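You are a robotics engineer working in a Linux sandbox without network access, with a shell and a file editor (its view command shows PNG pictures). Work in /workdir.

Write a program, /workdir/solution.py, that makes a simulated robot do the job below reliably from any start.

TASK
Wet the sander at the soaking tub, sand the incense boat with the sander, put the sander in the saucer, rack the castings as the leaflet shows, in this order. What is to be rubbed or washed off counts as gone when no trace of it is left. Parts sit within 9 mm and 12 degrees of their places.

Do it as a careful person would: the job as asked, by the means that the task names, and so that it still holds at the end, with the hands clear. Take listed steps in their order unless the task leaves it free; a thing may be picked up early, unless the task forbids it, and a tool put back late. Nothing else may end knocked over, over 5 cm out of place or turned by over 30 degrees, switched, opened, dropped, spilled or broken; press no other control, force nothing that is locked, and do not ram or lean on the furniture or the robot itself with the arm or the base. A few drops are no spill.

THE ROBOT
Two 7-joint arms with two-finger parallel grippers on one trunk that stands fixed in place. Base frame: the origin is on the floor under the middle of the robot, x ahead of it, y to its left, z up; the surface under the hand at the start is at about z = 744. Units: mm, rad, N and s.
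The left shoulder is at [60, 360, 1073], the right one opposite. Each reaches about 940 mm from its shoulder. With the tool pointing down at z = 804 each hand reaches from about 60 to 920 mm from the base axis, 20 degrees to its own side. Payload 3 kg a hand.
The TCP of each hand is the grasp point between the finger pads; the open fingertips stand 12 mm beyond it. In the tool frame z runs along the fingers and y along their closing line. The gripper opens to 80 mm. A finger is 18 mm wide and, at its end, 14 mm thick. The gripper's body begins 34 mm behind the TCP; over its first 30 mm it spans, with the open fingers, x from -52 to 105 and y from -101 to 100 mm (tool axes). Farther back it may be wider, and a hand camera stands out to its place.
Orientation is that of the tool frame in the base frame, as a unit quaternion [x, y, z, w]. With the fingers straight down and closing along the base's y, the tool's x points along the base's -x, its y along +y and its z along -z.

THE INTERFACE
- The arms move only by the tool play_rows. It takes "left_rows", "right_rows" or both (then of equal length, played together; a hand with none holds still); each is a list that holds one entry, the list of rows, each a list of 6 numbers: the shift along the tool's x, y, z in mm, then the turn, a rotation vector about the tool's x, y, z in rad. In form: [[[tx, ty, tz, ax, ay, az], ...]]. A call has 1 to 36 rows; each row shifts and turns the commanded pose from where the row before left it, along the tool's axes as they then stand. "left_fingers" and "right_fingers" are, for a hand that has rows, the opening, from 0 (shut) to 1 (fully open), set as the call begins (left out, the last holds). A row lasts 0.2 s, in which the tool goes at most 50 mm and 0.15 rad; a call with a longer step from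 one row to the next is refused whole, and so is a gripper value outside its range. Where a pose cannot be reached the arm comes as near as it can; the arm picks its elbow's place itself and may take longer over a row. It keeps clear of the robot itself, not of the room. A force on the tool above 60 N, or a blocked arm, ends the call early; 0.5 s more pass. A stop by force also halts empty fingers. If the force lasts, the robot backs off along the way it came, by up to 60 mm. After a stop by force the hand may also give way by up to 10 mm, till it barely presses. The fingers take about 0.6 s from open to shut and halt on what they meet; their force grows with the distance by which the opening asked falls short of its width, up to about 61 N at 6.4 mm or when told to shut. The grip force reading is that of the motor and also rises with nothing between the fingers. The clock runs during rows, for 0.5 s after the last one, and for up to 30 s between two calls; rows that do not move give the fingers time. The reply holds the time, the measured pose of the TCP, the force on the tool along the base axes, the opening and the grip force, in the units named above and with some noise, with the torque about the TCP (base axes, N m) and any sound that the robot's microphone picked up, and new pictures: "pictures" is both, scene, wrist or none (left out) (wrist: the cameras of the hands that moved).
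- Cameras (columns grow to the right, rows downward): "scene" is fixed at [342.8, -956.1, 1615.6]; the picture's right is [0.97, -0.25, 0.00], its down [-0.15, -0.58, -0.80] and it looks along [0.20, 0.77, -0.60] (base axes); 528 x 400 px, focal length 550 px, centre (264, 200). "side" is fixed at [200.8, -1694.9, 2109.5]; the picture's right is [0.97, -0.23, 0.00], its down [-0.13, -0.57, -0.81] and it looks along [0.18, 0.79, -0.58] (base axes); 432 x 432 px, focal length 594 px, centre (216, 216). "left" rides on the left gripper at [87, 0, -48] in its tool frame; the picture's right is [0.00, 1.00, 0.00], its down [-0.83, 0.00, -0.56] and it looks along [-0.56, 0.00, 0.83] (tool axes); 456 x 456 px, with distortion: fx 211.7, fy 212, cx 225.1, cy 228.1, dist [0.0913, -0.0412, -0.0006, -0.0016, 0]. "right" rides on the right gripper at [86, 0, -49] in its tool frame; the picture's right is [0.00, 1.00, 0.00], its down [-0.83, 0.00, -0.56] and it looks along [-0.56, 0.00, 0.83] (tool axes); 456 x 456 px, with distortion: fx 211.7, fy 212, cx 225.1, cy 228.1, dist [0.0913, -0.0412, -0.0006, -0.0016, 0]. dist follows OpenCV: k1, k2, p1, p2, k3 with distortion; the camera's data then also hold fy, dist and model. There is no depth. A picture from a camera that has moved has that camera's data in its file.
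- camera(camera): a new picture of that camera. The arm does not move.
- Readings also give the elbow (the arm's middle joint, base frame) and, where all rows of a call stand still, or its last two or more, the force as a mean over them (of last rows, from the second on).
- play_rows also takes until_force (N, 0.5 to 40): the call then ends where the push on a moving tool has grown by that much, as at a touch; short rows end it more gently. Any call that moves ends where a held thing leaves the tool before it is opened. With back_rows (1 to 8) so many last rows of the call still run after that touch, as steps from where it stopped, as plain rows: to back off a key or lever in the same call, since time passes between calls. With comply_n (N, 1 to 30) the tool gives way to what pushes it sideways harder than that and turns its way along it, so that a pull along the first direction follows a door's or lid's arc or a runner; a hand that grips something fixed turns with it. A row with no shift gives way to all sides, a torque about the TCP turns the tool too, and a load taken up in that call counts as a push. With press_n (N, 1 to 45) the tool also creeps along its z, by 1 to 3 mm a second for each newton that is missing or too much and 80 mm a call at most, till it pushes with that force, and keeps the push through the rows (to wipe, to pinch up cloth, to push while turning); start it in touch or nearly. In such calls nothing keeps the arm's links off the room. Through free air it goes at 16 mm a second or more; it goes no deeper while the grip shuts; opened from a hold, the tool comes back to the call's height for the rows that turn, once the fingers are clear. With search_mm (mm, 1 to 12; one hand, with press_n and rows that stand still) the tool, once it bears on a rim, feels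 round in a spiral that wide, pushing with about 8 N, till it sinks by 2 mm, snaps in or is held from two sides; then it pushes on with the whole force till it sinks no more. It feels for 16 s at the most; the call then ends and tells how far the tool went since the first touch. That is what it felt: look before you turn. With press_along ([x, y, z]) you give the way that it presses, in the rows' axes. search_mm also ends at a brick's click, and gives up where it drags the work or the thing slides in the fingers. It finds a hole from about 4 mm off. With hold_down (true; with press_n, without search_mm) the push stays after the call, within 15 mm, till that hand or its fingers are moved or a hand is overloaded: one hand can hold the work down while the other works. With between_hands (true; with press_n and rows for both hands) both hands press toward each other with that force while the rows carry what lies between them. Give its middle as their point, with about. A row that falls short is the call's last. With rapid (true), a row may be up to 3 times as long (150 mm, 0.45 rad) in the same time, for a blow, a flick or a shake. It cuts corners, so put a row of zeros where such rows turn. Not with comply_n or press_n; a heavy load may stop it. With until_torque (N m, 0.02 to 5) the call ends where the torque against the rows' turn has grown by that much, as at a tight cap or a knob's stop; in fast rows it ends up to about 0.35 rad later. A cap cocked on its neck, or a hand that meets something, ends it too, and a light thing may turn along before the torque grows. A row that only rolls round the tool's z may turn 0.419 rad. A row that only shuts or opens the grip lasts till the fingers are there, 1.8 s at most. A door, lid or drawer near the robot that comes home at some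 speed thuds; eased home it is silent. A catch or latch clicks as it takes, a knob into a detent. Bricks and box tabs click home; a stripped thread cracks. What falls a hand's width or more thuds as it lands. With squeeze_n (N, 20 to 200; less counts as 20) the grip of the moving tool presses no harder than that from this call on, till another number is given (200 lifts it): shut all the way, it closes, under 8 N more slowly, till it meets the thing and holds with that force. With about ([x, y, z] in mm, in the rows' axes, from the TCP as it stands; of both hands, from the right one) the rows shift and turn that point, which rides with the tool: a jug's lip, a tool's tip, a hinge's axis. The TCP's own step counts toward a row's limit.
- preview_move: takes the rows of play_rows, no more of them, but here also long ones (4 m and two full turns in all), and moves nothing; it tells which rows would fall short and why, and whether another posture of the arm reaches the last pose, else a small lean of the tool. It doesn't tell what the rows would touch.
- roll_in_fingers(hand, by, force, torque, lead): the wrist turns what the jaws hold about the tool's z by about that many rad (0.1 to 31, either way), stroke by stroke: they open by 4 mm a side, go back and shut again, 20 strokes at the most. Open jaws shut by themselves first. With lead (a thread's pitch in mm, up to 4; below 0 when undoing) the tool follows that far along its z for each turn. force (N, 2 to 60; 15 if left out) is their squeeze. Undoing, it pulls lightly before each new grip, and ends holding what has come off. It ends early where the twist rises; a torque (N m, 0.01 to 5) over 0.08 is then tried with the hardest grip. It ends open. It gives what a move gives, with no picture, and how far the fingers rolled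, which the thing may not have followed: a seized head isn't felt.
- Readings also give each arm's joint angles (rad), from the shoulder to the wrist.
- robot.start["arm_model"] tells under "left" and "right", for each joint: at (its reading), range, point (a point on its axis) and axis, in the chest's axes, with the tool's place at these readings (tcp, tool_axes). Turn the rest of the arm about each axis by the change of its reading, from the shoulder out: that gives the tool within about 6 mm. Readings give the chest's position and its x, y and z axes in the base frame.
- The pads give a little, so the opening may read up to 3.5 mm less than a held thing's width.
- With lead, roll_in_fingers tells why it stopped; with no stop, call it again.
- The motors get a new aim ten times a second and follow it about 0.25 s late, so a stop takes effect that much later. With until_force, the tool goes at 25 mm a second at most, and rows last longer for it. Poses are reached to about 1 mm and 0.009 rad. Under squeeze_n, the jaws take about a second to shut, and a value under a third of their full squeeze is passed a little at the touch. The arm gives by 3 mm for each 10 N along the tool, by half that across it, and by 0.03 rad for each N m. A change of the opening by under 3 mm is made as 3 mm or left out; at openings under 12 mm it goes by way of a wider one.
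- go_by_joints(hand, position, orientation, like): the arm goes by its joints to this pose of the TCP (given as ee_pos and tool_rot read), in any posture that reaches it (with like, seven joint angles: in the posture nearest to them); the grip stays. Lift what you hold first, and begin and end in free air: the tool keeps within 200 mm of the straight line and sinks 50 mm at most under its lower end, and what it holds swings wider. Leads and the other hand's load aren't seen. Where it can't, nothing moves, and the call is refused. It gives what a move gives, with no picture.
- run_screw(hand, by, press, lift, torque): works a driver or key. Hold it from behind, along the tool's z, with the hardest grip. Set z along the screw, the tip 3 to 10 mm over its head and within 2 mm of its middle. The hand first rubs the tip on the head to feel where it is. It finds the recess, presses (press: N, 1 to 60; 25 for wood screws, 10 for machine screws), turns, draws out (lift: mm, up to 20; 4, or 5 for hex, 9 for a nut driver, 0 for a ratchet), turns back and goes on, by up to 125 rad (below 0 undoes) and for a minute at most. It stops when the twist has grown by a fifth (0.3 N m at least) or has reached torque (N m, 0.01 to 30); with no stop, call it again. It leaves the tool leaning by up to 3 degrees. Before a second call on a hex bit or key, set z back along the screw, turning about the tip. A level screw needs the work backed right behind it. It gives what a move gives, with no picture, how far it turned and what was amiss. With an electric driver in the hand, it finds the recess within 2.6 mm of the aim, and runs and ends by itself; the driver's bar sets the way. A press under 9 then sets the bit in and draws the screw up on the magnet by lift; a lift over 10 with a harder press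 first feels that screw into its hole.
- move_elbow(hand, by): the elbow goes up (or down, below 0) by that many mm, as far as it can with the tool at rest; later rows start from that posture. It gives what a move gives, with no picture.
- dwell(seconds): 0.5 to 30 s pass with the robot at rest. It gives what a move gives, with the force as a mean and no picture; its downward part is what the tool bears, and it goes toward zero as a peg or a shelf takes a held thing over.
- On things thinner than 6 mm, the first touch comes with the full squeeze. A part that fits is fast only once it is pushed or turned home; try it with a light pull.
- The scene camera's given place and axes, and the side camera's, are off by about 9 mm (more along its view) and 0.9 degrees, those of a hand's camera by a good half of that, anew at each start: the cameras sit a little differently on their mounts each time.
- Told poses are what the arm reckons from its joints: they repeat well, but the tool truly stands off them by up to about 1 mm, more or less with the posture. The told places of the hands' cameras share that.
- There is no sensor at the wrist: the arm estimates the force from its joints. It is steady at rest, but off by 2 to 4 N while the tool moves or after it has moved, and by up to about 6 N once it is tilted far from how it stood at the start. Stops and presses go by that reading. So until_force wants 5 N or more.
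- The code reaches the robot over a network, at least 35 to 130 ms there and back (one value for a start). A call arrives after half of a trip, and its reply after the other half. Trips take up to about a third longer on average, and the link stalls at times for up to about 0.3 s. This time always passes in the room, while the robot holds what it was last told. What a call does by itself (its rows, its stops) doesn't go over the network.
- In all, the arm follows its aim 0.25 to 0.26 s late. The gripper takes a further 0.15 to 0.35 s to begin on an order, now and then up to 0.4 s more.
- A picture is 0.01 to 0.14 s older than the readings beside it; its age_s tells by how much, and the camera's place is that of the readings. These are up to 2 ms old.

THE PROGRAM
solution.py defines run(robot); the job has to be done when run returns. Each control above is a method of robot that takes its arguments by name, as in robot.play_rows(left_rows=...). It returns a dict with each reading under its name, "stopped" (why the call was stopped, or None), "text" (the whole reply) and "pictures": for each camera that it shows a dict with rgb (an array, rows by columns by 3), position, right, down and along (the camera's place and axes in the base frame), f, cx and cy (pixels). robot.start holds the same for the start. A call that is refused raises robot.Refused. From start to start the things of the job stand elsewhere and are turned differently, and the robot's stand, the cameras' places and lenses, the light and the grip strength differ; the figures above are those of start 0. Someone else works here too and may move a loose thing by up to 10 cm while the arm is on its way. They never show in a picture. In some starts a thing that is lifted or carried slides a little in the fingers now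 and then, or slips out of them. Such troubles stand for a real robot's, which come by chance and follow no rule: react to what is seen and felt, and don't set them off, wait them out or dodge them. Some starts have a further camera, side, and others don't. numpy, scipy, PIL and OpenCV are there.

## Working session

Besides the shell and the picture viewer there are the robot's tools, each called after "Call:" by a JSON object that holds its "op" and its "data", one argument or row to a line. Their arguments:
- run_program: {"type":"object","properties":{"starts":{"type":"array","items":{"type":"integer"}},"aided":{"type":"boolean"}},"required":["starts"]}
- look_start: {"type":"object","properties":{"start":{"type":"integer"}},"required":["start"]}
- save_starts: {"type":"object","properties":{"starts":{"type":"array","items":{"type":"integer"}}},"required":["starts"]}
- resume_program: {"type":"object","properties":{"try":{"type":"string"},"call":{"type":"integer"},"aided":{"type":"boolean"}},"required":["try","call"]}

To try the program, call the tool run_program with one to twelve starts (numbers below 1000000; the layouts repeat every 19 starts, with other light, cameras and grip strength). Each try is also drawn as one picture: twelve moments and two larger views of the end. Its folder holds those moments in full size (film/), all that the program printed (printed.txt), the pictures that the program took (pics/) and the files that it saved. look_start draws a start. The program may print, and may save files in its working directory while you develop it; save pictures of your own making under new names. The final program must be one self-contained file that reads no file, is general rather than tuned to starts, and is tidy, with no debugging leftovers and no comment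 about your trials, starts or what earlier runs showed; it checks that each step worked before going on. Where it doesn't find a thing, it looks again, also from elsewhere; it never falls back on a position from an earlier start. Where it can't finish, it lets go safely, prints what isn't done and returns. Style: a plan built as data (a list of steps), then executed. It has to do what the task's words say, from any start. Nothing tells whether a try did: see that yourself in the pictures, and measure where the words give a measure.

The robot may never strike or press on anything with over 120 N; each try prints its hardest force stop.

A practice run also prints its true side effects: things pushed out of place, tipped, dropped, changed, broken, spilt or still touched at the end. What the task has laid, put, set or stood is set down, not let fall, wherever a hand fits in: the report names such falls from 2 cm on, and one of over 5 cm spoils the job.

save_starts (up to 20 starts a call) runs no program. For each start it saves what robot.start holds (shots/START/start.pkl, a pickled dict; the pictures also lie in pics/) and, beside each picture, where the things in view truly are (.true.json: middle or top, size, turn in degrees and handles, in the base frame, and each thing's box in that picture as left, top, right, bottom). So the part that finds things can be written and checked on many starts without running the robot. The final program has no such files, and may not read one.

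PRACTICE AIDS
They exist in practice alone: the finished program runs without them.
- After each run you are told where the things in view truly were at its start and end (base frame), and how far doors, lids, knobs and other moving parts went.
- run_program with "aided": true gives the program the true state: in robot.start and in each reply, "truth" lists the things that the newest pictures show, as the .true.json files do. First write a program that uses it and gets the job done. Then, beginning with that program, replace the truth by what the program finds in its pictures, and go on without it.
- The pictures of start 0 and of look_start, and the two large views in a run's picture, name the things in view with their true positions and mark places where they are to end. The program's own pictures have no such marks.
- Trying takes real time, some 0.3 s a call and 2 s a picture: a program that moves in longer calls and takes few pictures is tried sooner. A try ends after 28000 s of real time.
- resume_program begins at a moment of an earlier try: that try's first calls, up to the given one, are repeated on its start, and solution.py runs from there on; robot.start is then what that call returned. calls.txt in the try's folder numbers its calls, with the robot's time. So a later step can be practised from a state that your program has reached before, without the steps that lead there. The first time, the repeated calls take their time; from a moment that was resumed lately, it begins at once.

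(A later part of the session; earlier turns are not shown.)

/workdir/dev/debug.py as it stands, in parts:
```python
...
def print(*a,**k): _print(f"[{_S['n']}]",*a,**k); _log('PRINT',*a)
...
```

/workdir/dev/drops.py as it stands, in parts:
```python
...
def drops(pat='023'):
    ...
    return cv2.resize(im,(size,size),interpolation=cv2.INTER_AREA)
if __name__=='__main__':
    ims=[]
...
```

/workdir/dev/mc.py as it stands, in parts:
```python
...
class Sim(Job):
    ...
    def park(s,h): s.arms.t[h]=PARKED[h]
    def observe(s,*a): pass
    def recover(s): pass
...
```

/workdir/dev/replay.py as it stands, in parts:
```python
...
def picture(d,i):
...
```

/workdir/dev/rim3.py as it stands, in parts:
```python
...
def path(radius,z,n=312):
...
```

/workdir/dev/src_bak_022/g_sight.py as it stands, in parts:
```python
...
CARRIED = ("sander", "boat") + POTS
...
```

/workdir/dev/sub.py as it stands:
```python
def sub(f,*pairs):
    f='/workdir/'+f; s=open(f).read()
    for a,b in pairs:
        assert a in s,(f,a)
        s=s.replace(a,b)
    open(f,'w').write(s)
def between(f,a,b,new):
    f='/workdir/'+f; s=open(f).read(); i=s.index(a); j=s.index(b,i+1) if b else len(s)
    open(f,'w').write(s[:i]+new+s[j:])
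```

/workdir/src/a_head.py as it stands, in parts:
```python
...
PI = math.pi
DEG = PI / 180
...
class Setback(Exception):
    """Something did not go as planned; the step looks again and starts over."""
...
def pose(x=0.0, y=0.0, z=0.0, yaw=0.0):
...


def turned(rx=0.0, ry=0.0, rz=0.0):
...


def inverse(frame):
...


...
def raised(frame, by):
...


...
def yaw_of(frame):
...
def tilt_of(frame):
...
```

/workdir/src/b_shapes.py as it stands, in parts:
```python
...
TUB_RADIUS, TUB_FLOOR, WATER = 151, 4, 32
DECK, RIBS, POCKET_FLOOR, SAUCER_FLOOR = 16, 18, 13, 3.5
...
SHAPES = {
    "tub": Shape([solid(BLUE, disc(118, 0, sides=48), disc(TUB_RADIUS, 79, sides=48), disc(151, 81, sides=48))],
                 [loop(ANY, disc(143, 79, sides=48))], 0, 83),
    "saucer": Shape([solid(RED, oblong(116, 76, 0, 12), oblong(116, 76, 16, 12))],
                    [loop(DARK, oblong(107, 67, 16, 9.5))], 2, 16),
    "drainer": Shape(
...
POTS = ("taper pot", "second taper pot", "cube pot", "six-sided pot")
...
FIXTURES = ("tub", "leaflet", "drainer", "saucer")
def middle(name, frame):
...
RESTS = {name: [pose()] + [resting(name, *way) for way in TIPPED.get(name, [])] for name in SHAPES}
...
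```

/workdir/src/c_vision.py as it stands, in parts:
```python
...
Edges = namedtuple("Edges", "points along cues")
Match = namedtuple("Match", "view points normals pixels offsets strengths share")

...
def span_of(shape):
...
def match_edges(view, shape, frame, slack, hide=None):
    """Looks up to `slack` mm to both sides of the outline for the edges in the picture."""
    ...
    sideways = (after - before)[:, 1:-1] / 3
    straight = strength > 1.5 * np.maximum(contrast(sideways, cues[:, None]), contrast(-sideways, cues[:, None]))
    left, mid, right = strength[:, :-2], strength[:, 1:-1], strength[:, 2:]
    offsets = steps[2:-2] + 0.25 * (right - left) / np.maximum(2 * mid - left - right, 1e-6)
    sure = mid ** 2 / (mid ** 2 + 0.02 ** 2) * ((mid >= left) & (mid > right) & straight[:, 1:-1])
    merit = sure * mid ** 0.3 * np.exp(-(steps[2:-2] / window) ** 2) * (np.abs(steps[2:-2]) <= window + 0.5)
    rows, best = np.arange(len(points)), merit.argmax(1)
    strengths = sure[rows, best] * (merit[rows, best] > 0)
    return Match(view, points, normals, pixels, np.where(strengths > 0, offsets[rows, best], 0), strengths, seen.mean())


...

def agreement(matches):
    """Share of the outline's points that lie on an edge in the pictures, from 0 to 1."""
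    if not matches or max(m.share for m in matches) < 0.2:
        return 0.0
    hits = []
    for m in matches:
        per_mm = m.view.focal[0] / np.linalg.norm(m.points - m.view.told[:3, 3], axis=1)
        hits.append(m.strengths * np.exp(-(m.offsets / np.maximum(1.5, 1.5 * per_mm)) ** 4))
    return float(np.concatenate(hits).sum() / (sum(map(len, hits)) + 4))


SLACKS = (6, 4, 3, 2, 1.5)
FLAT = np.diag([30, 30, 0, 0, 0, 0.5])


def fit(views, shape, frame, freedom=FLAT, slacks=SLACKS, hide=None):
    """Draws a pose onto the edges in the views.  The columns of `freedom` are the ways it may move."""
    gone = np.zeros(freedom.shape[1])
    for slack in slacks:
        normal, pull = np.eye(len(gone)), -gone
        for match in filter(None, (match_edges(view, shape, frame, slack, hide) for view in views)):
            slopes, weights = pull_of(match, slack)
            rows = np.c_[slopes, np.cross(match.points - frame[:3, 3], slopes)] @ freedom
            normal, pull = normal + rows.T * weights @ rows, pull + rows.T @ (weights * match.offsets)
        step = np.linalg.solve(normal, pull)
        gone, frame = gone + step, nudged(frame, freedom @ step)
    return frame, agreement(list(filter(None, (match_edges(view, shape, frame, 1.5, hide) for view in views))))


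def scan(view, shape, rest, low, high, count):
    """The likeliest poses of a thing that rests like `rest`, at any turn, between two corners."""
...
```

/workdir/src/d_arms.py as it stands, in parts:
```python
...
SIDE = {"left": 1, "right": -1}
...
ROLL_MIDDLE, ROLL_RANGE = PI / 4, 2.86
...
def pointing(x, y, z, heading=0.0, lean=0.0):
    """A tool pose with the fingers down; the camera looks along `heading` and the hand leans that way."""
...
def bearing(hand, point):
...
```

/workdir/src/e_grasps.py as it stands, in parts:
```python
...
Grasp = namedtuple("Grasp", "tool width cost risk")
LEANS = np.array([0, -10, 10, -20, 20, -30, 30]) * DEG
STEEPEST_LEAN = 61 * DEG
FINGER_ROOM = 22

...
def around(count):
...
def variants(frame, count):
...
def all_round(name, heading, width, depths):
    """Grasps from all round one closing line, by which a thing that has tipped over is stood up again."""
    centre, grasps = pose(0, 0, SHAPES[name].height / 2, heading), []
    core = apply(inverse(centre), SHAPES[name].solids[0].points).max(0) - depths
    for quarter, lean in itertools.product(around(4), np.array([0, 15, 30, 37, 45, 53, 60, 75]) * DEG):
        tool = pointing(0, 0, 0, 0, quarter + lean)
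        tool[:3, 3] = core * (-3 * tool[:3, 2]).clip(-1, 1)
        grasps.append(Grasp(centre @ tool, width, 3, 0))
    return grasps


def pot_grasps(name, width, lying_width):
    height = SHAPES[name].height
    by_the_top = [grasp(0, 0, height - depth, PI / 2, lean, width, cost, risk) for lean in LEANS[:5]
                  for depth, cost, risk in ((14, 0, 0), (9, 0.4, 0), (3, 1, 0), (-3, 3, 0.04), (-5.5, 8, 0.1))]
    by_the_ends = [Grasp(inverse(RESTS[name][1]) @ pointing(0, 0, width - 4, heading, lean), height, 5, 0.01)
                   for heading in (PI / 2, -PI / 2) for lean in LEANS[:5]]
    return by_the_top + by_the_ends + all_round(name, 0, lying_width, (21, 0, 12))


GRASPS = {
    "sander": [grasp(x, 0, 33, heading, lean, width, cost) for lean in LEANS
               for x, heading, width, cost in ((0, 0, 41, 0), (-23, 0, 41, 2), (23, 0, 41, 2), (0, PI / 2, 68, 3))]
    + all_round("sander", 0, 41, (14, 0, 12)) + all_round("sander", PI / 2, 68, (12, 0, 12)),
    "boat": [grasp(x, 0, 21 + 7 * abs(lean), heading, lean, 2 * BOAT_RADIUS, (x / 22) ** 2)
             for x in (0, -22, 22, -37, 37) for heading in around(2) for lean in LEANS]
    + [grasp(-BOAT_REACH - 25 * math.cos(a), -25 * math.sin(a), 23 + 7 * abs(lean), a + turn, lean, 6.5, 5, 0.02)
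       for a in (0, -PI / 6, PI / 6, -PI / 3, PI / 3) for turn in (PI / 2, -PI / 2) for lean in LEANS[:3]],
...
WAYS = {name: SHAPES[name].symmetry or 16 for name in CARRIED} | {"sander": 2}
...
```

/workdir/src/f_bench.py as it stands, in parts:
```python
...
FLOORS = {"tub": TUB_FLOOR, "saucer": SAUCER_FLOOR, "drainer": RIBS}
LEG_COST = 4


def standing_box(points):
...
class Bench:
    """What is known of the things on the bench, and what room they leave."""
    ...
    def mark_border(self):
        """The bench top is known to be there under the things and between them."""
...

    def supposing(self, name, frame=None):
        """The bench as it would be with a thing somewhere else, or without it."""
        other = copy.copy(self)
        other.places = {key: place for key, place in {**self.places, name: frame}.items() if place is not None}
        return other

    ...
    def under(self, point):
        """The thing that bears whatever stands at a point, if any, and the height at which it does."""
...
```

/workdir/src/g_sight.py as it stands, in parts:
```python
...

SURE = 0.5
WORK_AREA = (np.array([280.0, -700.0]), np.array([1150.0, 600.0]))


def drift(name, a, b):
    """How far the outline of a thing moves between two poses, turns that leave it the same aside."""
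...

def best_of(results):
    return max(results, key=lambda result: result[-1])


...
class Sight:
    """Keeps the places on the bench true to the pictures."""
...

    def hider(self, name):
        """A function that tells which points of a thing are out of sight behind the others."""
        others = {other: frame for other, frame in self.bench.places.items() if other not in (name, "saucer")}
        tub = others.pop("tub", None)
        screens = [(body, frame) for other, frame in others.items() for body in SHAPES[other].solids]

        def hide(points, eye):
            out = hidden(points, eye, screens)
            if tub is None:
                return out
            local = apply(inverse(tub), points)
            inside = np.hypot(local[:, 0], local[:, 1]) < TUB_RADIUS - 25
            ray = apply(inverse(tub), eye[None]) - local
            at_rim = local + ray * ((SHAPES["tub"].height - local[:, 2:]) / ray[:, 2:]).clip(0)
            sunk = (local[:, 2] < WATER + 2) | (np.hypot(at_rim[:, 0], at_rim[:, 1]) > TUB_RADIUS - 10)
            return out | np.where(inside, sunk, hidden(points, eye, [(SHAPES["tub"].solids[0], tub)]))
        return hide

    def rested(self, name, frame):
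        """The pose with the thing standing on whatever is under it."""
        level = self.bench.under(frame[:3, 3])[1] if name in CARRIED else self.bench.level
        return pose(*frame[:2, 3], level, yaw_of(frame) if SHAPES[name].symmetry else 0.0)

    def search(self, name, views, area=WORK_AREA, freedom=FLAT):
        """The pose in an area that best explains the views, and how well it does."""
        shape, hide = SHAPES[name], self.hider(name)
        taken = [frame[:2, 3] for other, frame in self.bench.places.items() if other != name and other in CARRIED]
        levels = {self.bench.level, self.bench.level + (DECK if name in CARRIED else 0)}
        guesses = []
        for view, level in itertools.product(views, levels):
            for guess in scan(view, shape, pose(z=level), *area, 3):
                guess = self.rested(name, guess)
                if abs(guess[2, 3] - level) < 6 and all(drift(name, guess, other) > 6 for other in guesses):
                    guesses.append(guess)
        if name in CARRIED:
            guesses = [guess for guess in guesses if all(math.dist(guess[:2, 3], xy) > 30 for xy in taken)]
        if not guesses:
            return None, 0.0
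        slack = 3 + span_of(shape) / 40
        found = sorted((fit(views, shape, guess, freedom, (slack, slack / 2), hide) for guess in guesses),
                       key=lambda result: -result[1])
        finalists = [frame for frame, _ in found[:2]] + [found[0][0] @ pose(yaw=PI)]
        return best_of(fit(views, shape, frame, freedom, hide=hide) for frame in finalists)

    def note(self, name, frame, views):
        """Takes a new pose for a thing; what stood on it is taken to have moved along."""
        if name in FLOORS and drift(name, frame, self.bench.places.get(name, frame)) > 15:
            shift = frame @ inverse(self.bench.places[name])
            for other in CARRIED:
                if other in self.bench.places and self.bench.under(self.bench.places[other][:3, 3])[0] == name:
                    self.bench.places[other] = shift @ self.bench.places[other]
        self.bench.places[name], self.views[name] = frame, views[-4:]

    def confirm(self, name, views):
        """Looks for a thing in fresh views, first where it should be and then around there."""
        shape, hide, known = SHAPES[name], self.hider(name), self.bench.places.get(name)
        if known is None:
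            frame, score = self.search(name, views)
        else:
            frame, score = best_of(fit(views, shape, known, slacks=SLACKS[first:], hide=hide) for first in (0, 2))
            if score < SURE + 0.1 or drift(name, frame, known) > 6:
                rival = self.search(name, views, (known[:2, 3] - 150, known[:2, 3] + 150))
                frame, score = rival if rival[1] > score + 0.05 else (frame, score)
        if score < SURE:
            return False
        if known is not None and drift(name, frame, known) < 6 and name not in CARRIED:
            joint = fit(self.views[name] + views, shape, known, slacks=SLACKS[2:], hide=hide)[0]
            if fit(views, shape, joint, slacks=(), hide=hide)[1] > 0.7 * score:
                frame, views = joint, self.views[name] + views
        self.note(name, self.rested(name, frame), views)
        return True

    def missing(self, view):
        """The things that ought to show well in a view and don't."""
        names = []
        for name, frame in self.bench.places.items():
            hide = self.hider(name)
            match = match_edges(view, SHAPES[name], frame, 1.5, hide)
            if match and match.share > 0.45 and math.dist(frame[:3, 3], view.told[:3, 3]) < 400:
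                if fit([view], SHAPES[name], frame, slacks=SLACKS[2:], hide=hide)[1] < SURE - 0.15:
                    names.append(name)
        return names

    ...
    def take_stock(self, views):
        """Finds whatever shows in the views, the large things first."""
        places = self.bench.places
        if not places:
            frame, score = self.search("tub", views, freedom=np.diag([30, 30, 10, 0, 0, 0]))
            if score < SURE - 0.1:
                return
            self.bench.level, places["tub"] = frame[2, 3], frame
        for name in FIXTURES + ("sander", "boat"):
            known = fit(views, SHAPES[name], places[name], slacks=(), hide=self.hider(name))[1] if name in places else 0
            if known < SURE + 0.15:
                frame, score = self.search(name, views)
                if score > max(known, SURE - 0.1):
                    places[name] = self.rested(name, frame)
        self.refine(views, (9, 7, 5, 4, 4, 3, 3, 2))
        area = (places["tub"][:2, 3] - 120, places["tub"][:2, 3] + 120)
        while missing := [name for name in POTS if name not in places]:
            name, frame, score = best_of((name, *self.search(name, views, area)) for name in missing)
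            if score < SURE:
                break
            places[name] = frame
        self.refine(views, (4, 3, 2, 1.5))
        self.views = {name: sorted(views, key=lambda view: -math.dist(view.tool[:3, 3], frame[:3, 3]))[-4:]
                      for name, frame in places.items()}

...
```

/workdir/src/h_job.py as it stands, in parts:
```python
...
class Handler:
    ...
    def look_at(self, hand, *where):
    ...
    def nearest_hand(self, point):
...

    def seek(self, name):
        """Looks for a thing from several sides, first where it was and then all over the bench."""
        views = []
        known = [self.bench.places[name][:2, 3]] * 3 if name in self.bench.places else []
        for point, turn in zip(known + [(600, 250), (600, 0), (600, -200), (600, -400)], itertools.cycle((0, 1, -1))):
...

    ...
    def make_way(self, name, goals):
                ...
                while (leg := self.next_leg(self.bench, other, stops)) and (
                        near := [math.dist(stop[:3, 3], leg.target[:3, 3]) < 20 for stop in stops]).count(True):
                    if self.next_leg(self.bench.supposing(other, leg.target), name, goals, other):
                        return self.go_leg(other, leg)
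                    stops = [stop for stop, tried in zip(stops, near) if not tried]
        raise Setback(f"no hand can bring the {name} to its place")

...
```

View /workdir/view/m1.png

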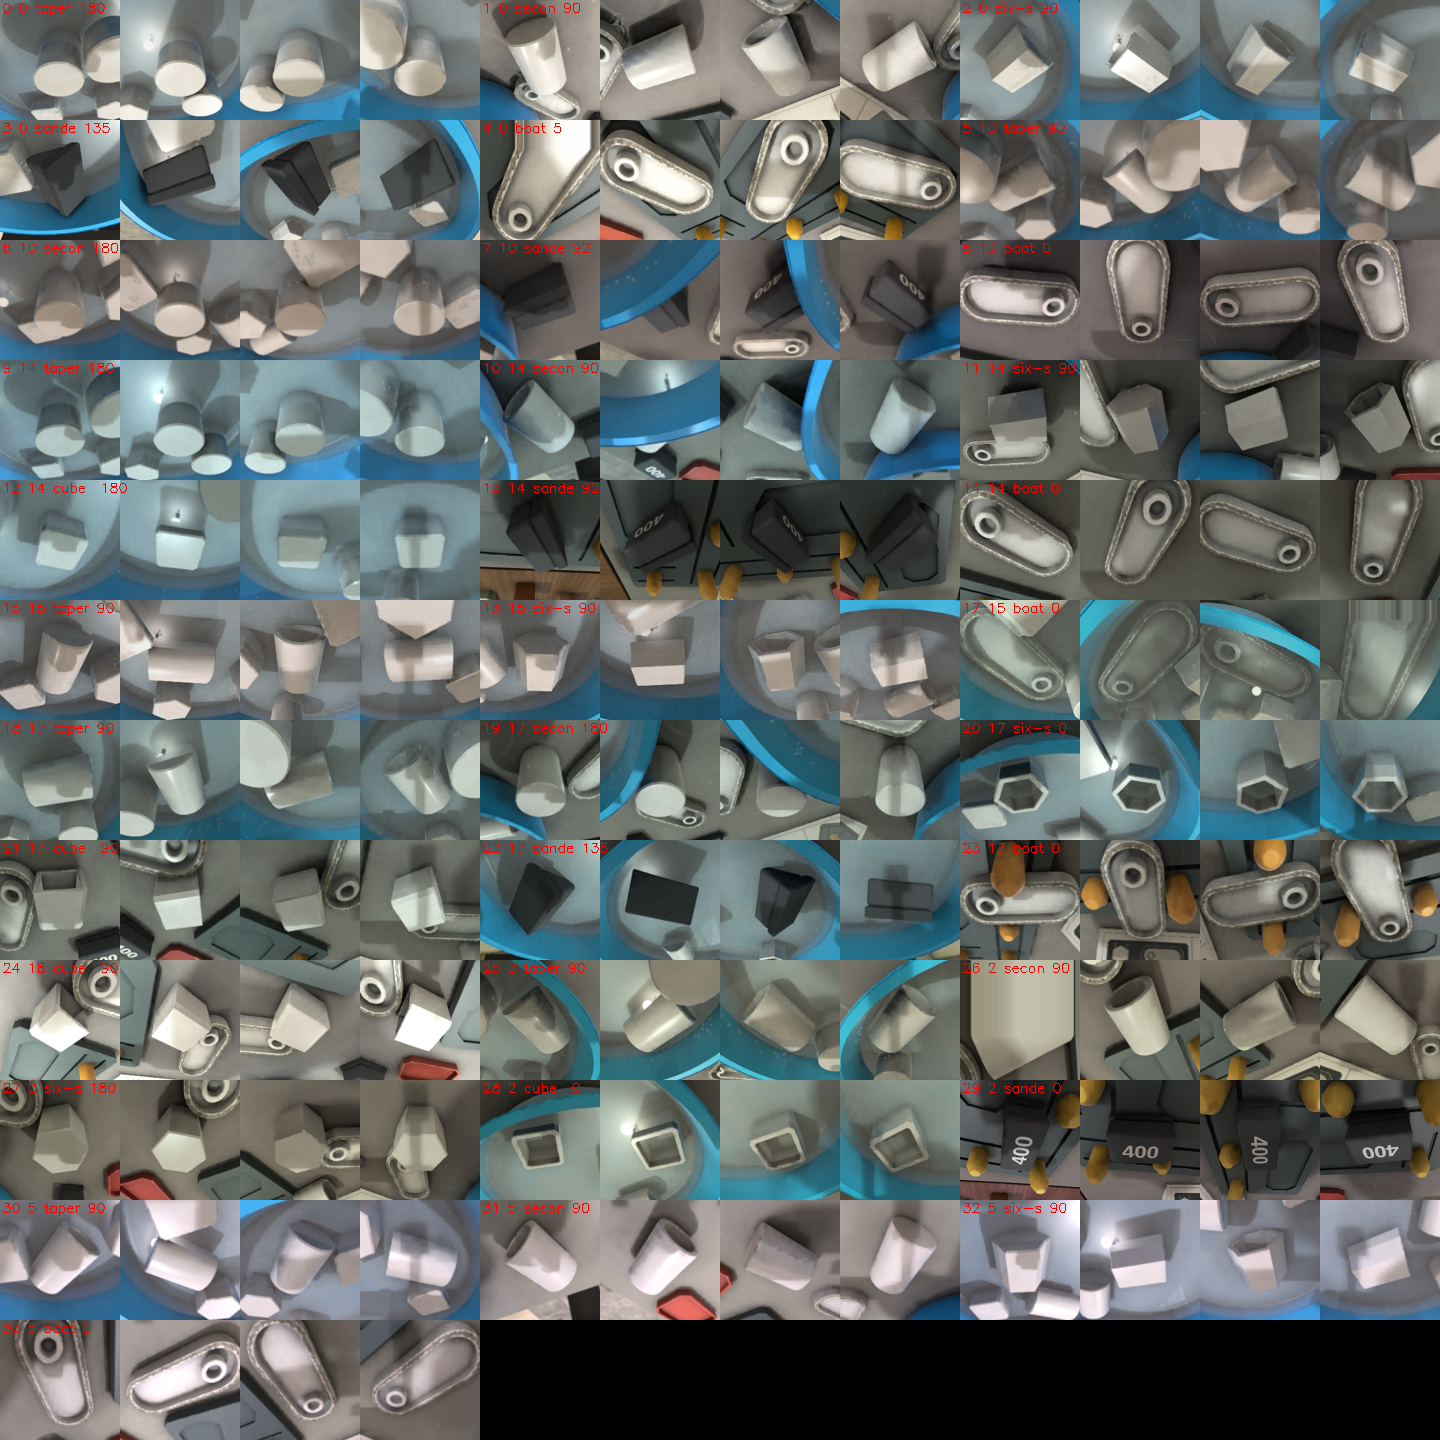

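```bash
cd /workdir; python3 - <<'EOF'
import sys; sys.path.insert(0,'dev')
from sub import *
sub('src/c_vision.py',
('"view points normals pixels offsets strengths share"','"view points cues normals pixels offsets strengths share"'),
('''    return Match(view, points, normals, pixels, np.where(strengths > 0, offsets[rows, best], 0), strengths, seen.mean())
''','''    offsets = np.where(strengths > 0, offsets[rows, best], 0)
    return Match(view, points, cues, normals, pixels, offsets, strengths, seen.mean())


def matches_in(views, shape, frame, slack, hide):
    return list(filter(None, (match_edges(view, shape, frame, slack, hide) for view in views)))
'''),
('filter(None, (match_edges(view, shape, frame, slack, hide) for view in views)):','matches_in(views, shape, frame, slack, hide):'),
('agreement(list(filter(None, (match_edges(view, shape, frame, 1.5, hide) for view in views))))','agreement(matches_in(views, shape, frame, 1.5, hide))'),
('''FLAT = np.diag([30, 30, 0, 0, 0, 0.5])
''','''FLAT = np.diag([30, 30, 0, 0, 0, 0.5])
LOOSE = np.diag([30, 30, 30, 0.5, 0.5, 0.5])
'''))
between('src/c_vision.py','def agreement','SLACKS =','''def hits(match):
    """For each point of an outline, from 0 to 1: whether it lies on an edge in the picture."""
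    per_mm = match.view.focal[0] / np.linalg.norm(match.points - match.view.told[:3, 3], axis=1)
    return match.strengths * np.exp(-(match.offsets / np.maximum(1.5, 1.5 * per_mm)) ** 4)


def agreement(matches):
    """Share of the outline's points that lie on an edge in the pictures."""
    if not matches or max(match.share for match in matches) < 0.2:
        return 0.0
    return float(np.concatenate([*map(hits, matches), np.zeros(4)]).mean())


def marks_seen(matches, shape):
    """The same for a pot's mouth or the sander's print alone; middling where these face away."""
    marks = [hits(match)[match.cues @ shape.solids[0].cue < 0] for match in matches]
    return float(np.concatenate([*marks, np.full(10, 0.4)]).mean())


''')
between('src/g_sight.py','    def rested','    def note','''    def rested(self, name, frame):
        """The pose with the thing lying flat, on its lowest face, on whatever is under it."""
        centre = middle(name, frame)
        lie = max((each for rest in RESTS[name] for each in variants(rest, WAYS.get(name, 1))),
                  key=lambda each: each[2, :3] @ frame[2, :3])
        level = self.bench.under(centre)[1] if name in CARRIED else self.bench.level
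        return pose(*centre[:2], level, yaw_of(frame @ inverse(lie))) @ lie

    def guesses(self, name, views, area, rest):
        """Rough poses in an area for a thing that lies like `rest`, away from the other things."""
        taken = [middle(other, frame) for other, frame in self.bench.places.items()
                 if other != name and {name, other} <= set(CARRIED)]
        found = []
        for view, level in itertools.product(views, {self.bench.level, self.bench.level + DECK * (name in CARRIED)}):
            for guess in scan(view, SHAPES[name], raised(rest, level), *area, 3):
                frame = self.rested(name, guess)
                if (abs(frame[2, 3] - guess[2, 3]) < 6 and all(drift(name, frame, other) > 6 for other in found)
                        and all(math.dist(middle(name, frame), point) > 35 for point in taken)):
                    found.append(frame)
        return found

    def search(self, name, views, area=WORK_AREA, rests=(pose(),), freedom=FLAT):
        """The pose in an area that best explains the views, and how well it does."""
        shape, hide = SHAPES[name], self.hider(name)
        slack = 3 + span_of(shape) / 40
        found = sorted((fit(views, shape, guess, freedom, (slack, slack / 2), hide)
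                        for rest in rests for guess in self.guesses(name, views, area, rest)),
                       key=lambda result: -result[1])
        if not found:
            return None, 0.0
        finalists = [frame for frame, _ in found[:2]] + [found[0][0] @ pose(yaw=PI)]
        return best_of(fit(views, shape, frame, freedom, hide=hide) for frame in finalists)

''')
sub('src/g_sight.py',("sunk = (local[:, 2] < WATER + 2) | (","sunk = (local[:, 2] < MURK[0]) | ("),("SURE = 0.5\n","SURE = 0.5\nMURK = [WATER + 2]\n"))
EOF
cat > dev/t14.py <<'EOF'
from drops import *
def spins(name,f,n=4):
    c=pose(*middle(name,f)); return [c@pose(yaw=y)@inverse(c)@f for y in around(n)]
def ttilt(name,tr): return 180-tr['tilt'] if name in POTS else tr['tilt']
if __name__=='__main__':
  found={}; last=None; OUT=[]
  for k,(run,V,name,p,ns,places,level,tr) in enumerate(drops()):
    if run!=last: found={}; last=run
    B=Bench(); B.level=level; B.places.update(places); B.places.update(found); S=Sight(B); views=[V[n] for n in ns[3:]]; c=np.array(tr['centre']); sh=SHAPES[name]
    line=f"{k} {name[:5]} T{ttilt(name,tr)} {B.under(c)[0]}"
    for MURK[0] in (34,0) if B.under(c)[0]=='tub' else (0,):
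        hide=S.hider(name); res=[]
        for rest in RESTS[name]:
            f,s=S.search(name,views,(c[:2]-30,c[:2]+30),[rest])
            if f is None: continue
            for g in spins(name,f,4 if abs(f[2,2])<.5 else 1):
                g,s=fit(views,sh,g,hide=hide); res.append((g,s,marks_seen(matches_in(views,sh,g,1.5,hide),sh)))
        res.sort(key=lambda r:-r[1]-.5*r[2]); g,s=fit(views,sh,res[0][0],LOOSE,hide=hide)
        line+=f"\n    m{MURK[0]:2} "+' | '.join(f"T{tilt_of(g)/DEG:.0f} {s:.2f} {m:.2f} e{math.dist(middle(name,g),c):.0f}" for g,s,m in res[:4])+f"  loose T{tilt_of(g)/DEG:.0f} {s:.2f} e{math.dist(middle(name,g),c):.0f}"
    found[name]=res[0][0]; OUT.append(res[0][0]); print(line.replace('\n','',1 if line.count('\n')==1 else 0),flush=True)
  pickle.dump(OUT,open('/tmp/drops_found.pkl','wb'))
EOF
export OMP_NUM_THREADS=1 OPENBLAS_NUM_THREADS=1; timeout 570 python3 dev/t14.py
```

```text
0 taper T0 tub
    m34 T0 0.85 0.40 e1 | T180 0.64 0.04 e1 | T90 0.16 0.17 e14 | T90 0.15 0.16 e13  loose T1 0.86 e1
    m 0 T0 0.70 0.40 e1 | T180 0.57 0.04 e1 | T90 0.12 0.16 e20 | T90 0.11 0.11 e19  loose T1 0.71 e1
1 secon T90 None    m 0 T90 0.81 0.58 e1 | T90 0.73 0.11 e1 | T0 0.19 0.40 e14 | T90 0.11 0.30 e2  loose T90 0.82 e1
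2 six-s T90 tub
    m34 T90 0.72 0.50 e1 | T90 0.72 0.33 e1 | T0 0.30 0.40 e3 | T90 0.11 0.35 e0  loose T90 0.73 e1
    m 0 T90 0.47 0.33 e1 | T90 0.46 0.32 e1 | T0 0.25 0.40 e3 | T90 0.14 0.23 e1  loose T89 0.51 e1
3 sande T135 tub
    m34 T180 0.48 0.40 e20 | T90 0.34 0.40 e20 | T90 0.34 0.40 e19 | T90 0.33 0.40 e24  loose T164 0.58 e13
    m 0 T180 0.34 0.40 e20 | T90 0.26 0.26 e20 | T90 0.23 0.13 e28 | T90 0.21 0.17 e19  loose T176 0.35 e20
4 boat T5 drainer    m 0 T0 0.71 0.40 e2  loose T5 0.92 e1
5 taper T90 tub
    m34 T90 0.26 0.40 e5 | T90 0.29 0.29 e4 | T0 0.13 0.40 e11 | T90 0.09 0.36 e7  loose T90 0.75 e1
    m 0 T0 0.15 0.40 e24 | T90 0.21 0.17 e10 | T90 0.19 0.14 e10 | T90 0.13 0.18 e9  loose T1 0.15 e24
6 secon T0 tub
    m34 T0 0.76 0.40 e1 | T180 0.53 0.04 e1 | T90 0.07 0.35 e33 | T90 0.14 0.16 e35  loose T1 0.76 e1
    m 0 T0 0.65 0.40 e1 | T180 0.48 0.03 e1 | T90 0.07 0.25 e21 | T90 0.13 0.14 e18  loose T1 0.65 e1
7 sande T92 None    m 0 T90 0.67 0.81 e1 | T90 0.66 0.82 e1 | T180 0.44 0.40 e2 | T90 0.43 0.16 e2  loose T93 0.73 e1
8 boat T0 None    m 0 T0 0.89 0.40 e1  loose T1 0.92 e1
9 taper T0 tub
    m34 T0 0.80 0.40 e1 | T180 0.63 0.06 e1 | T90 0.14 0.28 e19 | T90 0.11 0.33 e19  loose T1 0.82 e1
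    m 0 T0 0.64 0.40 e1 | T180 0.55 0.06 e1 | T90 0.06 0.23 e13 | T90 0.10 0.15 e14  loose T1 0.65 e1
10 secon T90 None    m 0 T90 0.80 0.59 e1 | T90 0.75 0.16 e1 | T0 0.18 0.40 e19 | T90 0.12 0.37 e2  loose T90 0.80 e1
11 six-s T90 None    m 0 T90 0.84 0.70 e1 | T90 0.75 0.13 e1 | T0 0.26 0.40 e3 | T90 0.22 0.26 e1  loose T90 0.84 e1
12 cube  T0 tub
    m34 T0 0.82 0.40 e1 | T90 0.50 0.50 e3 | T90 0.50 0.50 e3 | T90 0.47 0.49 e3  loose T1 0.82 e1
    m 0 T0 0.64 0.40 e1 | T180 0.48 0.05 e1 | T90 0.31 0.35 e3 | T90 0.30 0.35 e3  loose T1 0.63 e1
13 sande T92 drainer    m 0 T90 0.58 0.82 e1 | T90 0.58 0.81 e1 | T90 0.42 0.28 e2 | T90 0.42 0.27 e2  loose T92 0.67 e1
14 boat T0 None    m 0 T0 0.84 0.40 e1  loose T0 0.87 e1
15 taper T90 tub
    m34 T90 0.83 0.73 e1 | T90 0.75 0.27 e1 | T0 0.19 0.40 e11 | T90 0.08 0.52 e3  loose T90 0.83 e1
    m 0 T90 0.57 0.64 e1 | T90 0.51 0.22 e1 | T0 0.17 0.40 e11 | T90 0.08 0.44 e1  loose T90 0.57 e1
16 six-s T90 tub
    m34 T90 0.72 0.69 e1 | T90 0.62 0.23 e1 | T0 0.22 0.40 e11 | T90 0.17 0.45 e0  loose T90 0.72 e1
    m 0 T90 0.45 0.47 e2 | T90 0.40 0.39 e3 | T0 0.21 0.40 e3 | T90 0.16 0.27 e3  loose T90 0.46 e1
17 boat T0 tub
    m34 T0 0.00 0.40 e15  loose T13 0.18 e18
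    m 0 T0 0.55 0.40 e5  loose T1 0.63 e5
18 taper T90 tub
    m34 T90 0.77 0.53 e1 | T90 0.70 0.20 e1 | T0 0.18 0.40 e23 | T90 0.09 0.43 e1  loose T90 0.76 e2
    m 0 T90 0.49 0.38 e1 | T90 0.47 0.13 e1 | T0 0.16 0.40 e22 | T90 0.10 0.30 e1  loose T90 0.51 e2
19 secon T0 None    m 0 T0 0.86 0.40 e1 | T180 0.69 0.05 e1 | T90 0.13 0.40 e21 | T90 0.15 0.20 e21  loose T0 0.87 e2
20 six-s T180 tub
    m34 T180 0.91 0.90 e1 | T0 0.84 0.40 e1 | T90 0.31 0.24 e12 | T90 0.27 0.26 e12  loose T180 0.91 e1
    m 0 T180 0.78 0.89 e1 | T0 0.69 0.40 e1 | T90 0.22 0.24 e12 | T90 0.19 0.26 e12  loose T180 0.79 e1
21 cube  T90 None    m 0 T90 0.84 0.56 e1 | T90 0.76 0.09 e1 | T0 0.52 0.40 e1 | T90 0.57 0.27 e1  loose T90 0.85 e1
22 sande T135 tub
    m34 T90 0.43 0.40 e18 | T90 0.38 0.40 e19 | T90 0.36 0.40 e19 | T180 0.35 0.40 e31  loose T92 0.45 e17
    m 0 T180 0.27 0.40 e19 | T90 0.25 0.24 e23 | T90 0.25 0.23 e23 | T90 0.27 0.16 e18  loose T173 0.32 e18
23 boat T0 drainer    m 0 T0 0.87 0.40 e1  loose T0 0.89 e1
24 cube  T90 None    m 0 T90 0.78 0.55 e0 | T90 0.70 0.16 e1 | T0 0.56 0.40 e2 | T180 0.56 0.10 e2  loose T90 0.78 e0
25 taper T90 tub
    m34 T90 0.77 0.56 e1 | T90 0.72 0.51 e1 | T90 0.16 0.41 e3 | T0 0.16 0.40 e24  loose T90 0.77 e1
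    m 0 T90 0.53 0.43 e1 | T90 0.46 0.24 e1 | T0 0.18 0.40 e24 | T90 0.12 0.40 e3  loose T90 0.53 e1
26 secon T90 None    m 0 T90 0.88 0.79 e1 | T90 0.87 0.40 e1 | T0 0.20 0.40 e15 | T90 0.07 0.40 e3  loose T90 0.88 e1
27 six-s T0 None    m 0 T0 0.81 0.40 e0 | T180 0.60 0.06 e0 | T90 0.21 0.19 e3 | T90 0.19 0.18 e3  loose T0 0.81 e0
28 cube  T180 tub
    m34 T180 0.81 0.70 e1 | T0 0.79 0.40 e0 | T90 0.57 0.56 e2 | T90 0.59 0.44 e2  loose T179 0.85 e1
    m 0 T180 0.71 0.68 e1 | T0 0.66 0.40 e0 | T90 0.43 0.58 e2 | T90 0.46 0.35 e2  loose T180 0.74 e1
29 sande T0 drainer    m 0 T0 0.71 0.91 e1 | T180 0.29 0.40 e26 | T90 0.33 0.27 e25 | T90 0.33 0.27 e25  loose T0 0.71 e1
30 taper T90 tub
    m34 T90 0.81 0.65 e2 | T90 0.80 0.66 e2 | T0 0.15 0.40 e17 | T90 0.08 0.39 e4  loose T90 0.80 e2
    m 0 T90 0.54 0.65 e2 | T90 0.51 0.38 e2 | T0 0.11 0.40 e16 | T90 0.09 0.26 e4  loose T90 0.54 e2
31 secon T90 None    m 0 T90 0.73 0.79 e1 | T90 0.67 0.10 e1 | T90 0.12 0.48 e1 | T0 0.12 0.40 e34  loose T90 0.74 e1
32 six-s T90 tub
    m34 T90 0.65 0.59 e1 | T90 0.62 0.21 e2 | T0 0.23 0.40 e4 | T90 0.11 0.15 e2  loose T90 0.66 e1
    m 0 T90 0.46 0.44 e1 | T90 0.43 0.17 e2 | T0 0.20 0.40 e2 | T180 0.17 0.06 e2  loose T90 0.47 e1
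33 boat T0 None    m 0 T0 0.72 0.40 e1  loose T1 0.79 e2
```

```bash
cd /workdir; pkill -f dev/mc.py; pkill -f "for s in 4"; grep -c ok /tmp/mc1.txt; grep -v " ok " /tmp/mc1.txt | sed 's/.*|//' | cut -c1-150; python3 - <<'EOF'
import sys; sys.path.insert(0,'dev')
from sub import *
sub('src/g_sight.py',("MURK = [WATER + 2]\n",""),
("sunk = (local[:, 2] < MURK[0]) | (","sunk = (local[:, 2] < murk) | ("),
('''    def hider(self, name):
        """A function that tells which points of a thing are out of sight behind the others."""
''','''    def hider(self, name, through_water=False):
        """A function that tells which points of a thing are out of sight, behind the others or under water."""
        murk = 0 if through_water or SHAPES[name].height < WATER else WATER + 2
'''),
('''def best_of(results):''','''def about_middle(name, frame, change):
    """A thing's pose after a change that turns it about its own middle."""
    centre = pose(*middle(name, frame))
    return centre @ change @ inverse(centre) @ frame


def near(point, reach):
    return point[:2] - reach, point[:2] + reach


def best_of(results):'''),
('''        area = (places["tub"][:2, 3] - 120, places["tub"][:2, 3] + 120)
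''','''        area = near(places["tub"][:3, 3], 120)
'''))
between('src/g_sight.py','    def confirm','    def missing','''    def merit(self, name, frame, views):
        """How well the outline and the marks of a thing agree with the views."""
        dry, wet = (matches_in(views, SHAPES[name], frame, 1.5, self.hider(name, deep)) for deep in (False, True))
        return agreement(dry) + (marks_seen(dry, SHAPES[name]) + marks_seen(wet, SHAPES[name]) - 0.8) / 4

    def confirm(self, name, views):
        """Looks for a thing in fresh views, first where it should be and then around there, on the same face."""
        shape, hide, known = SHAPES[name], self.hider(name), self.bench.places[name]
        frame, score = best_of(fit(views, shape, known, slacks=SLACKS[first:], hide=hide) for first in (0, 2))
        if score < SURE + 0.1 or drift(name, frame, known) > 6:
            rival = self.search(name, views, near(middle(name, known), 150), [lie_of(name, known)])
            frame, score = rival if rival[1] > score + 0.05 else (frame, score)
        if score < SURE + 0.1 * (name in POTS and drift(name, frame, known) > 6):
            return False
        if name in POTS:
            flipped = frame @ pose(z=shape.height) @ turned(rx=PI)
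            frame = flipped if self.merit(name, flipped, views) > self.merit(name, frame, views) + 0.1 else frame
        if name in FIXTURES and drift(name, frame, known) < 6:
            joint = fit(self.views[name] + views, shape, known, slacks=SLACKS[2:], hide=hide)[0]
            if fit(views, shape, joint, slacks=(), hide=hide)[1] > 0.7 * score:
                frame, views = joint, self.views[name] + views
        self.note(name, frame, views)
        return True

    def inspect(self, name, point, views):
        """Tells from close views all round on which face a thing lies, or how it leans or floats."""
        shape, hide = SHAPES[name], self.hider(name)

        def best_fit(frames, freedom):
            fitted = (fit(views, shape, frame, freedom, (9, 7) + SLACKS, hide)[0] for frame in frames)
            return best_of((frame, self.merit(name, frame, views)) for frame in fitted)

        starts = [self.rested(name, pose(*point) @ rest) for rest in RESTS[name]]
        starts += [self.search(name, views, near(point, 40), [rest])[0] for rest in RESTS[name]]
        frame, merit = best_fit([about_middle(name, start, pose(yaw=yaw))
                                 for start in starts if start is not None for yaw in around(8)], FLAT)
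        tips = [raised(turned(*way * axis * PI / 4), lift) for axis in frame[:3, :3].T for way in (-1, 0, 1)
                for lift in (8, 18, 30) if merit < SURE + 0.2]
        propped, gain = best_fit([about_middle(name, frame, tip) for tip in [pose()] + tips], LOOSE)
        if gain > merit + 0.1:
            frame, merit = propped, gain
        if merit > SURE:
            self.note(name, frame, views)
        return merit > SURE

''')
sub('src/g_sight.py',
('''        centre = middle(name, frame)
        lie = max((each for rest in RESTS[name] for each in variants(rest, WAYS.get(name, 1))),
                  key=lambda each: each[2, :3] @ frame[2, :3])
''','''        centre, lie = middle(name, frame), lie_of(name, frame)
'''),
('''def about_middle(''','''def lie_of(name, frame):
    """The resting pose of a thing that has the same side up."""
    return max((each for rest in RESTS[name] for each in variants(rest, WAYS.get(name, 1))),
               key=lambda each: each[2, :3] @ frame[2, :3])


def about_middle('''),
("point) > 35 for point in taken","point) > 28 for point in taken"),
("self.bench.under(self.bench.places[other][:3, 3])[0] == name","self.bench.under(middle(other, self.bench.places[other]))[0] == name"))
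between('src/h_job.py','    def seek','    def observe','''    def circle(self, point):
        """Close, slanting views of a point from four sides."""
        hand, views = self.nearest_hand(point), []
        for turn in np.array([-2.2, -0.75, 0.75, 2.2]) - SIDE[hand] * ROLL_MIDDLE:
            short = pose(*point, bearing(hand, point) + turn) @ pose(-35)
            views.append(self.look_at(hand, short[:2, 3], 135, turn, -15 * DEG))
        return views

    def seek(self, name):
        """Looks for a thing, first where it was and then all over the bench."""
        points = [(600, 250), (600, 0), (600, -200), (600, -400)]
        if name in self.bench.places:
            points[:0] = [middle(name, self.bench.places.pop(name))] * 3
        views, tried = [], []
        for point, turn in zip(points, itertools.cycle((0, 1, -1))):
            views.append(self.look_at(self.nearest_hand(point), point, 200 + 15 * len(views), turn))
            for other in self.sight.missing(views[-1]):
                self.sight.confirm(other, views[-1:])
            frame, score = self.sight.search(name, views[-3:], self.bench.area(), RESTS[name], shunned=tried)
            if name in FIXTURES and score > SURE:
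                return self.sight.note(name, frame, views)
            if name in CARRIED and score > SURE + 0.15 - 0.12 * min(len(views), 3):
                tried.append(middle(name, frame))
                if self.sight.inspect(name, tried[-1], self.circle(tried[-1])):
                    return None
        raise Setback(f"the {name} is nowhere to be seen")

''')
sub('src/g_sight.py',
('def guesses(self, name, views, area, rest):','def guesses(self, name, views, area, rest, shunned):'),
('away from the other things."""\n        taken = [','away from the other things and some points."""\n        taken = ['),
('for point in taken)','for point in [*taken, *shunned])'),
('def search(self, name, views, area=WORK_AREA, rests=(pose(),), freedom=FLAT):','def search(self, name, views, area=WORK_AREA, rests=(pose(),), freedom=FLAT, shunned=()):'),
('self.guesses(name, views, area, rest))','self.guesses(name, views, area, rest, shunned))'),
('WORK_AREA = (np.array([280.0, -700.0]), np.array([1150.0, 600.0]))\n',''))
sub('src/f_bench.py',
('LEG_COST = 4\n','LEG_COST = 4\nWORK_AREA = (np.array([280.0, -700.0]), np.array([1150.0, 600.0]))\n'),
('''    def supposing(''','''    def area(self):
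        return (self.border.min_bound - 30, self.border.max_bound + 30) if self.border else WORK_AREA

    def supposing('''))
between('src/e_grasps.py','def pot_grasps','GRASPS = {','''def pot_grasps(name, width, lying_width):
    """A pot is taken by its top, however it lies; the less deep, the less far it should be carried."""
    upright, lying, inverted = RESTS[name]
    height = SHAPES[name].height
    tops = [(upright, height, PI / 2, width, 0), (inverted, height, PI / 2, width, 0),
            (lying, width, PI / 2, height, 3), (lying, width, -PI / 2, height, 3)]
    if name == "cube pot":
        tops += [(lying, width, 0, width, 0), (lying, width, PI, width, 0)]
    depths = [(3, 1, 0), (-3, 3, 0.04), (-5.5, 8, 0.1), (9, 0.4, 0), (14, 0, 0)]
    return all_round(name, 0, lying_width, (21, 0, 12)) + [
        Grasp(inverse(rest) @ pointing(0, 0, top - depth, heading, lean), span, cost + by_the_lip, risk)
        for rest, top, heading, span, by_the_lip in tops for lean in LEANS[:5]
        for depth, cost, risk in (depths[:3] if by_the_lip else depths)]


''')
sub('src/e_grasps.py',('FINGER_ROOM = 22','FINGER_ROOM = 15'),('Grasp(centre @ tool, width, 3, 0)','Grasp(centre @ tool, width, 2, 0.01)'))
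sub('src/h_job.py',('''near := [math''','''close := [math'''),('zip(stops, near)','zip(stops, close)'))
EOF
cat > dev/t14.py <<'EOF'
from drops import *
def ttilt(name,tr): return 180-tr['tilt'] if name in POTS else tr['tilt']
if __name__=='__main__':
  found={}; last=None
  for k,(run,V,name,p,ns,places,level,tr) in enumerate(drops(sys.argv[1])):
    if run!=last: found={}; last=run
    B=Bench(); B.level=level; B.places.update(places); B.places.update(found); B.mark_border(); S=Sight(B); S.views={n:[] for n in SHAPES}; c=np.array(tr['centre']); t=time.process_time()
    line=f"{k} {name[:5]} T{ttilt(name,tr)} {B.under(c)[0]} |"; views=[]
    for n in ns[:3]:
        views.append(V[n])
        for o in S.missing(V[n]): line+=f" ({o[:4]} {S.confirm(o,views[-1:]):d})"
        f,s=S.search(name,views,B.area(),RESTS[name]); line+=f" {s:.2f} e{math.dist(middle(name,f),c):.0f}"
        if s>.65-.12*len(views) and math.dist(middle(name,f),c)<40: break
    t1=time.process_time()
    ok=S.inspect(name,middle(name,f) if math.dist(middle(name,f),c)<40 else c,[V[n] for n in ns[3:]])
    if ok: g=found[name]=B.places[name]; line+=f" | T{tilt_of(g)/DEG:.0f} e{math.dist(middle(name,g),c):.0f} m{S.merit(name,g,[V[n] for n in ns[3:]]):.2f}"
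    print(line,'' if ok else 'NO',f'{t1-t:.0f}+{time.process_time()-t1:.0f}s',flush=True)
EOF
export OMP_NUM_THREADS=1 OPENBLAS_NUM_THREADS=1; nohup sh -c 'for s in 4 5 6 7 8 9; do python3 dev/mc.py $s 2 3 0; done' > /tmp/mc1.txt 2>&1 & 
timeout 570 python3 dev/t14.py 023
```

```text
73
 sand:r w68 l30 c3 SLIP (698,-192,-14 T90) WAY FAIL sand the incense boat: no hand can bring the sander to its place
 cube:l w48 l0 c5 SLIP (567,204,88 T90)tub WAY FAIL rack the cube pot: no hand can bring the cube pot to its place
 cube:l w48 l10 c1 SLIP (620,343,97 T90)tub WAY FAIL rack the cube pot: no hand can bring the cube pot to its place
 cube:l w48 l0 c6 SLIP (571,284,116 T90)tub WAY FAIL rack the cube pot: no hand can bring the cube pot to its place
 cube:r w48 l0 c6 SLIP (473,272,-4 T90)tub WAY FAIL rack the cube pot: no hand can bring the cube pot to its place
 WAY FAIL rack the cube pot: no hand can bring the cube pot to its place
0 taper T0 tub | 0.82 e1 | T0 e1 m0.85  1+7s
1 secon T90 None | (boat 1) 0.78 e2 | T90 e1 m0.91  2+8s
2 six-s T90 tub | (cube 1) (tape 1) 0.48 e6 0.43 e252 0.43 e252 | T90 e1 m0.74  7+7s
3 sande T135 tub | (boat 1) (tape 1) 0.68 e380 0.68 e380 0.68 e380 | T134 e1 m0.83  28+15s
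4 boat T5 drainer | 0.86 e2 | T5 e1 m0.92  1+4s
5 taper T90 tub | 0.88 e1 | T90 e1 m0.73  1+7s
6 secon T0 tub | 0.81 e1 | T0 e1 m0.77  1+7s
7 sande T92 None | 0.61 e1 | T90 e1 m0.88  4+13s
8 boat T0 None | 0.91 e2 | T0 e1 m0.89  1+3s
9 taper T0 tub | 0.67 e2 | T0 e1 m0.81  1+7s
10 secon T90 None | (sand 1) (boat 1) 0.88 e1 | T90 e1 m0.91  2+7s
11 six-s T90 None | (sand 0) (boat 1) 0.94 e1 | T90 e1 m0.99  2+8s
12 cube  T0 tub | (sand 1) (boat 1) 0.78 e1 | T0 e1 m0.83  2+7s
13 sande T92 drainer | 0.40 e82 (boat 1) 0.41 e83 0.41 e13 | T93 e1 m0.91  26+12s
14 boat T0 None | 0.88 e1 | T0 e1 m0.84  1+3s
15 taper T90 tub | 0.68 e1 | T90 e1 m0.97  1+7s
16 six-s T90 tub | 0.60 e278 (cube 1) (tape 1) 0.43 e276 0.81 e1 | T90 e1 m0.80  6+6s
17 boat T0 tub | (tape 0) (six- 1) 0.61 e2 | T1 e6 m0.80  1+7s
18 taper T90 tub | 0.91 e1 | T90 e1 m0.80  1+6s
19 secon T0 None | 0.85 e1 | T0 e1 m0.87  1+6s
20 six-s T180 tub | (tape 0) 0.92 e1 | T180 e1 m1.16  1+7s
21 cube  T90 None | 0.73 e2 | T90 e1 m0.91  1+7s
22 sande T135 tub | (tape 1) 0.46 e313 0.00 e528 0.45 e542 | T134 e1 m0.89  28+14s
23 boat T0 drainer | 0.88 e1 | T0 e1 m0.87  1+4s
24 cube  T90 None | 0.92 e0 | T90 e0 m0.87  1+7s
25 taper T90 tub | (seco 1) (six- 1) 0.89 e1 | T90 e1 m0.78  2+7s
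26 secon T90 None | 0.71 e1 | T90 e1 m1.08  1+8s
27 six-s T0 None | (seco 1) 0.83 e1 | T0 e0 m0.81  2+8s
28 cube  T180 tub | (seco 0) 0.81 e1 | T180 e1 m0.97  2+7s
29 sande T0 drainer | (seco 0) 0.64 e1 | T0 e1 m0.97  5+14s
30 taper T90 tub | (cube 1) (six- 1) 0.80 e2 | T90 e2 m0.93  2+7s
31 secon T90 None | (sand 0) 0.83 e1 | T90 e1 m0.92  2+7s
32 six-s T90 tub | (cube 1) 0.30 e3 (tape 1) 0.54 e1 | T90 e1 m0.71  3+7s
33 boat T0 None | 0.83 e1 | T0 e1 m0.72  1+4s
```

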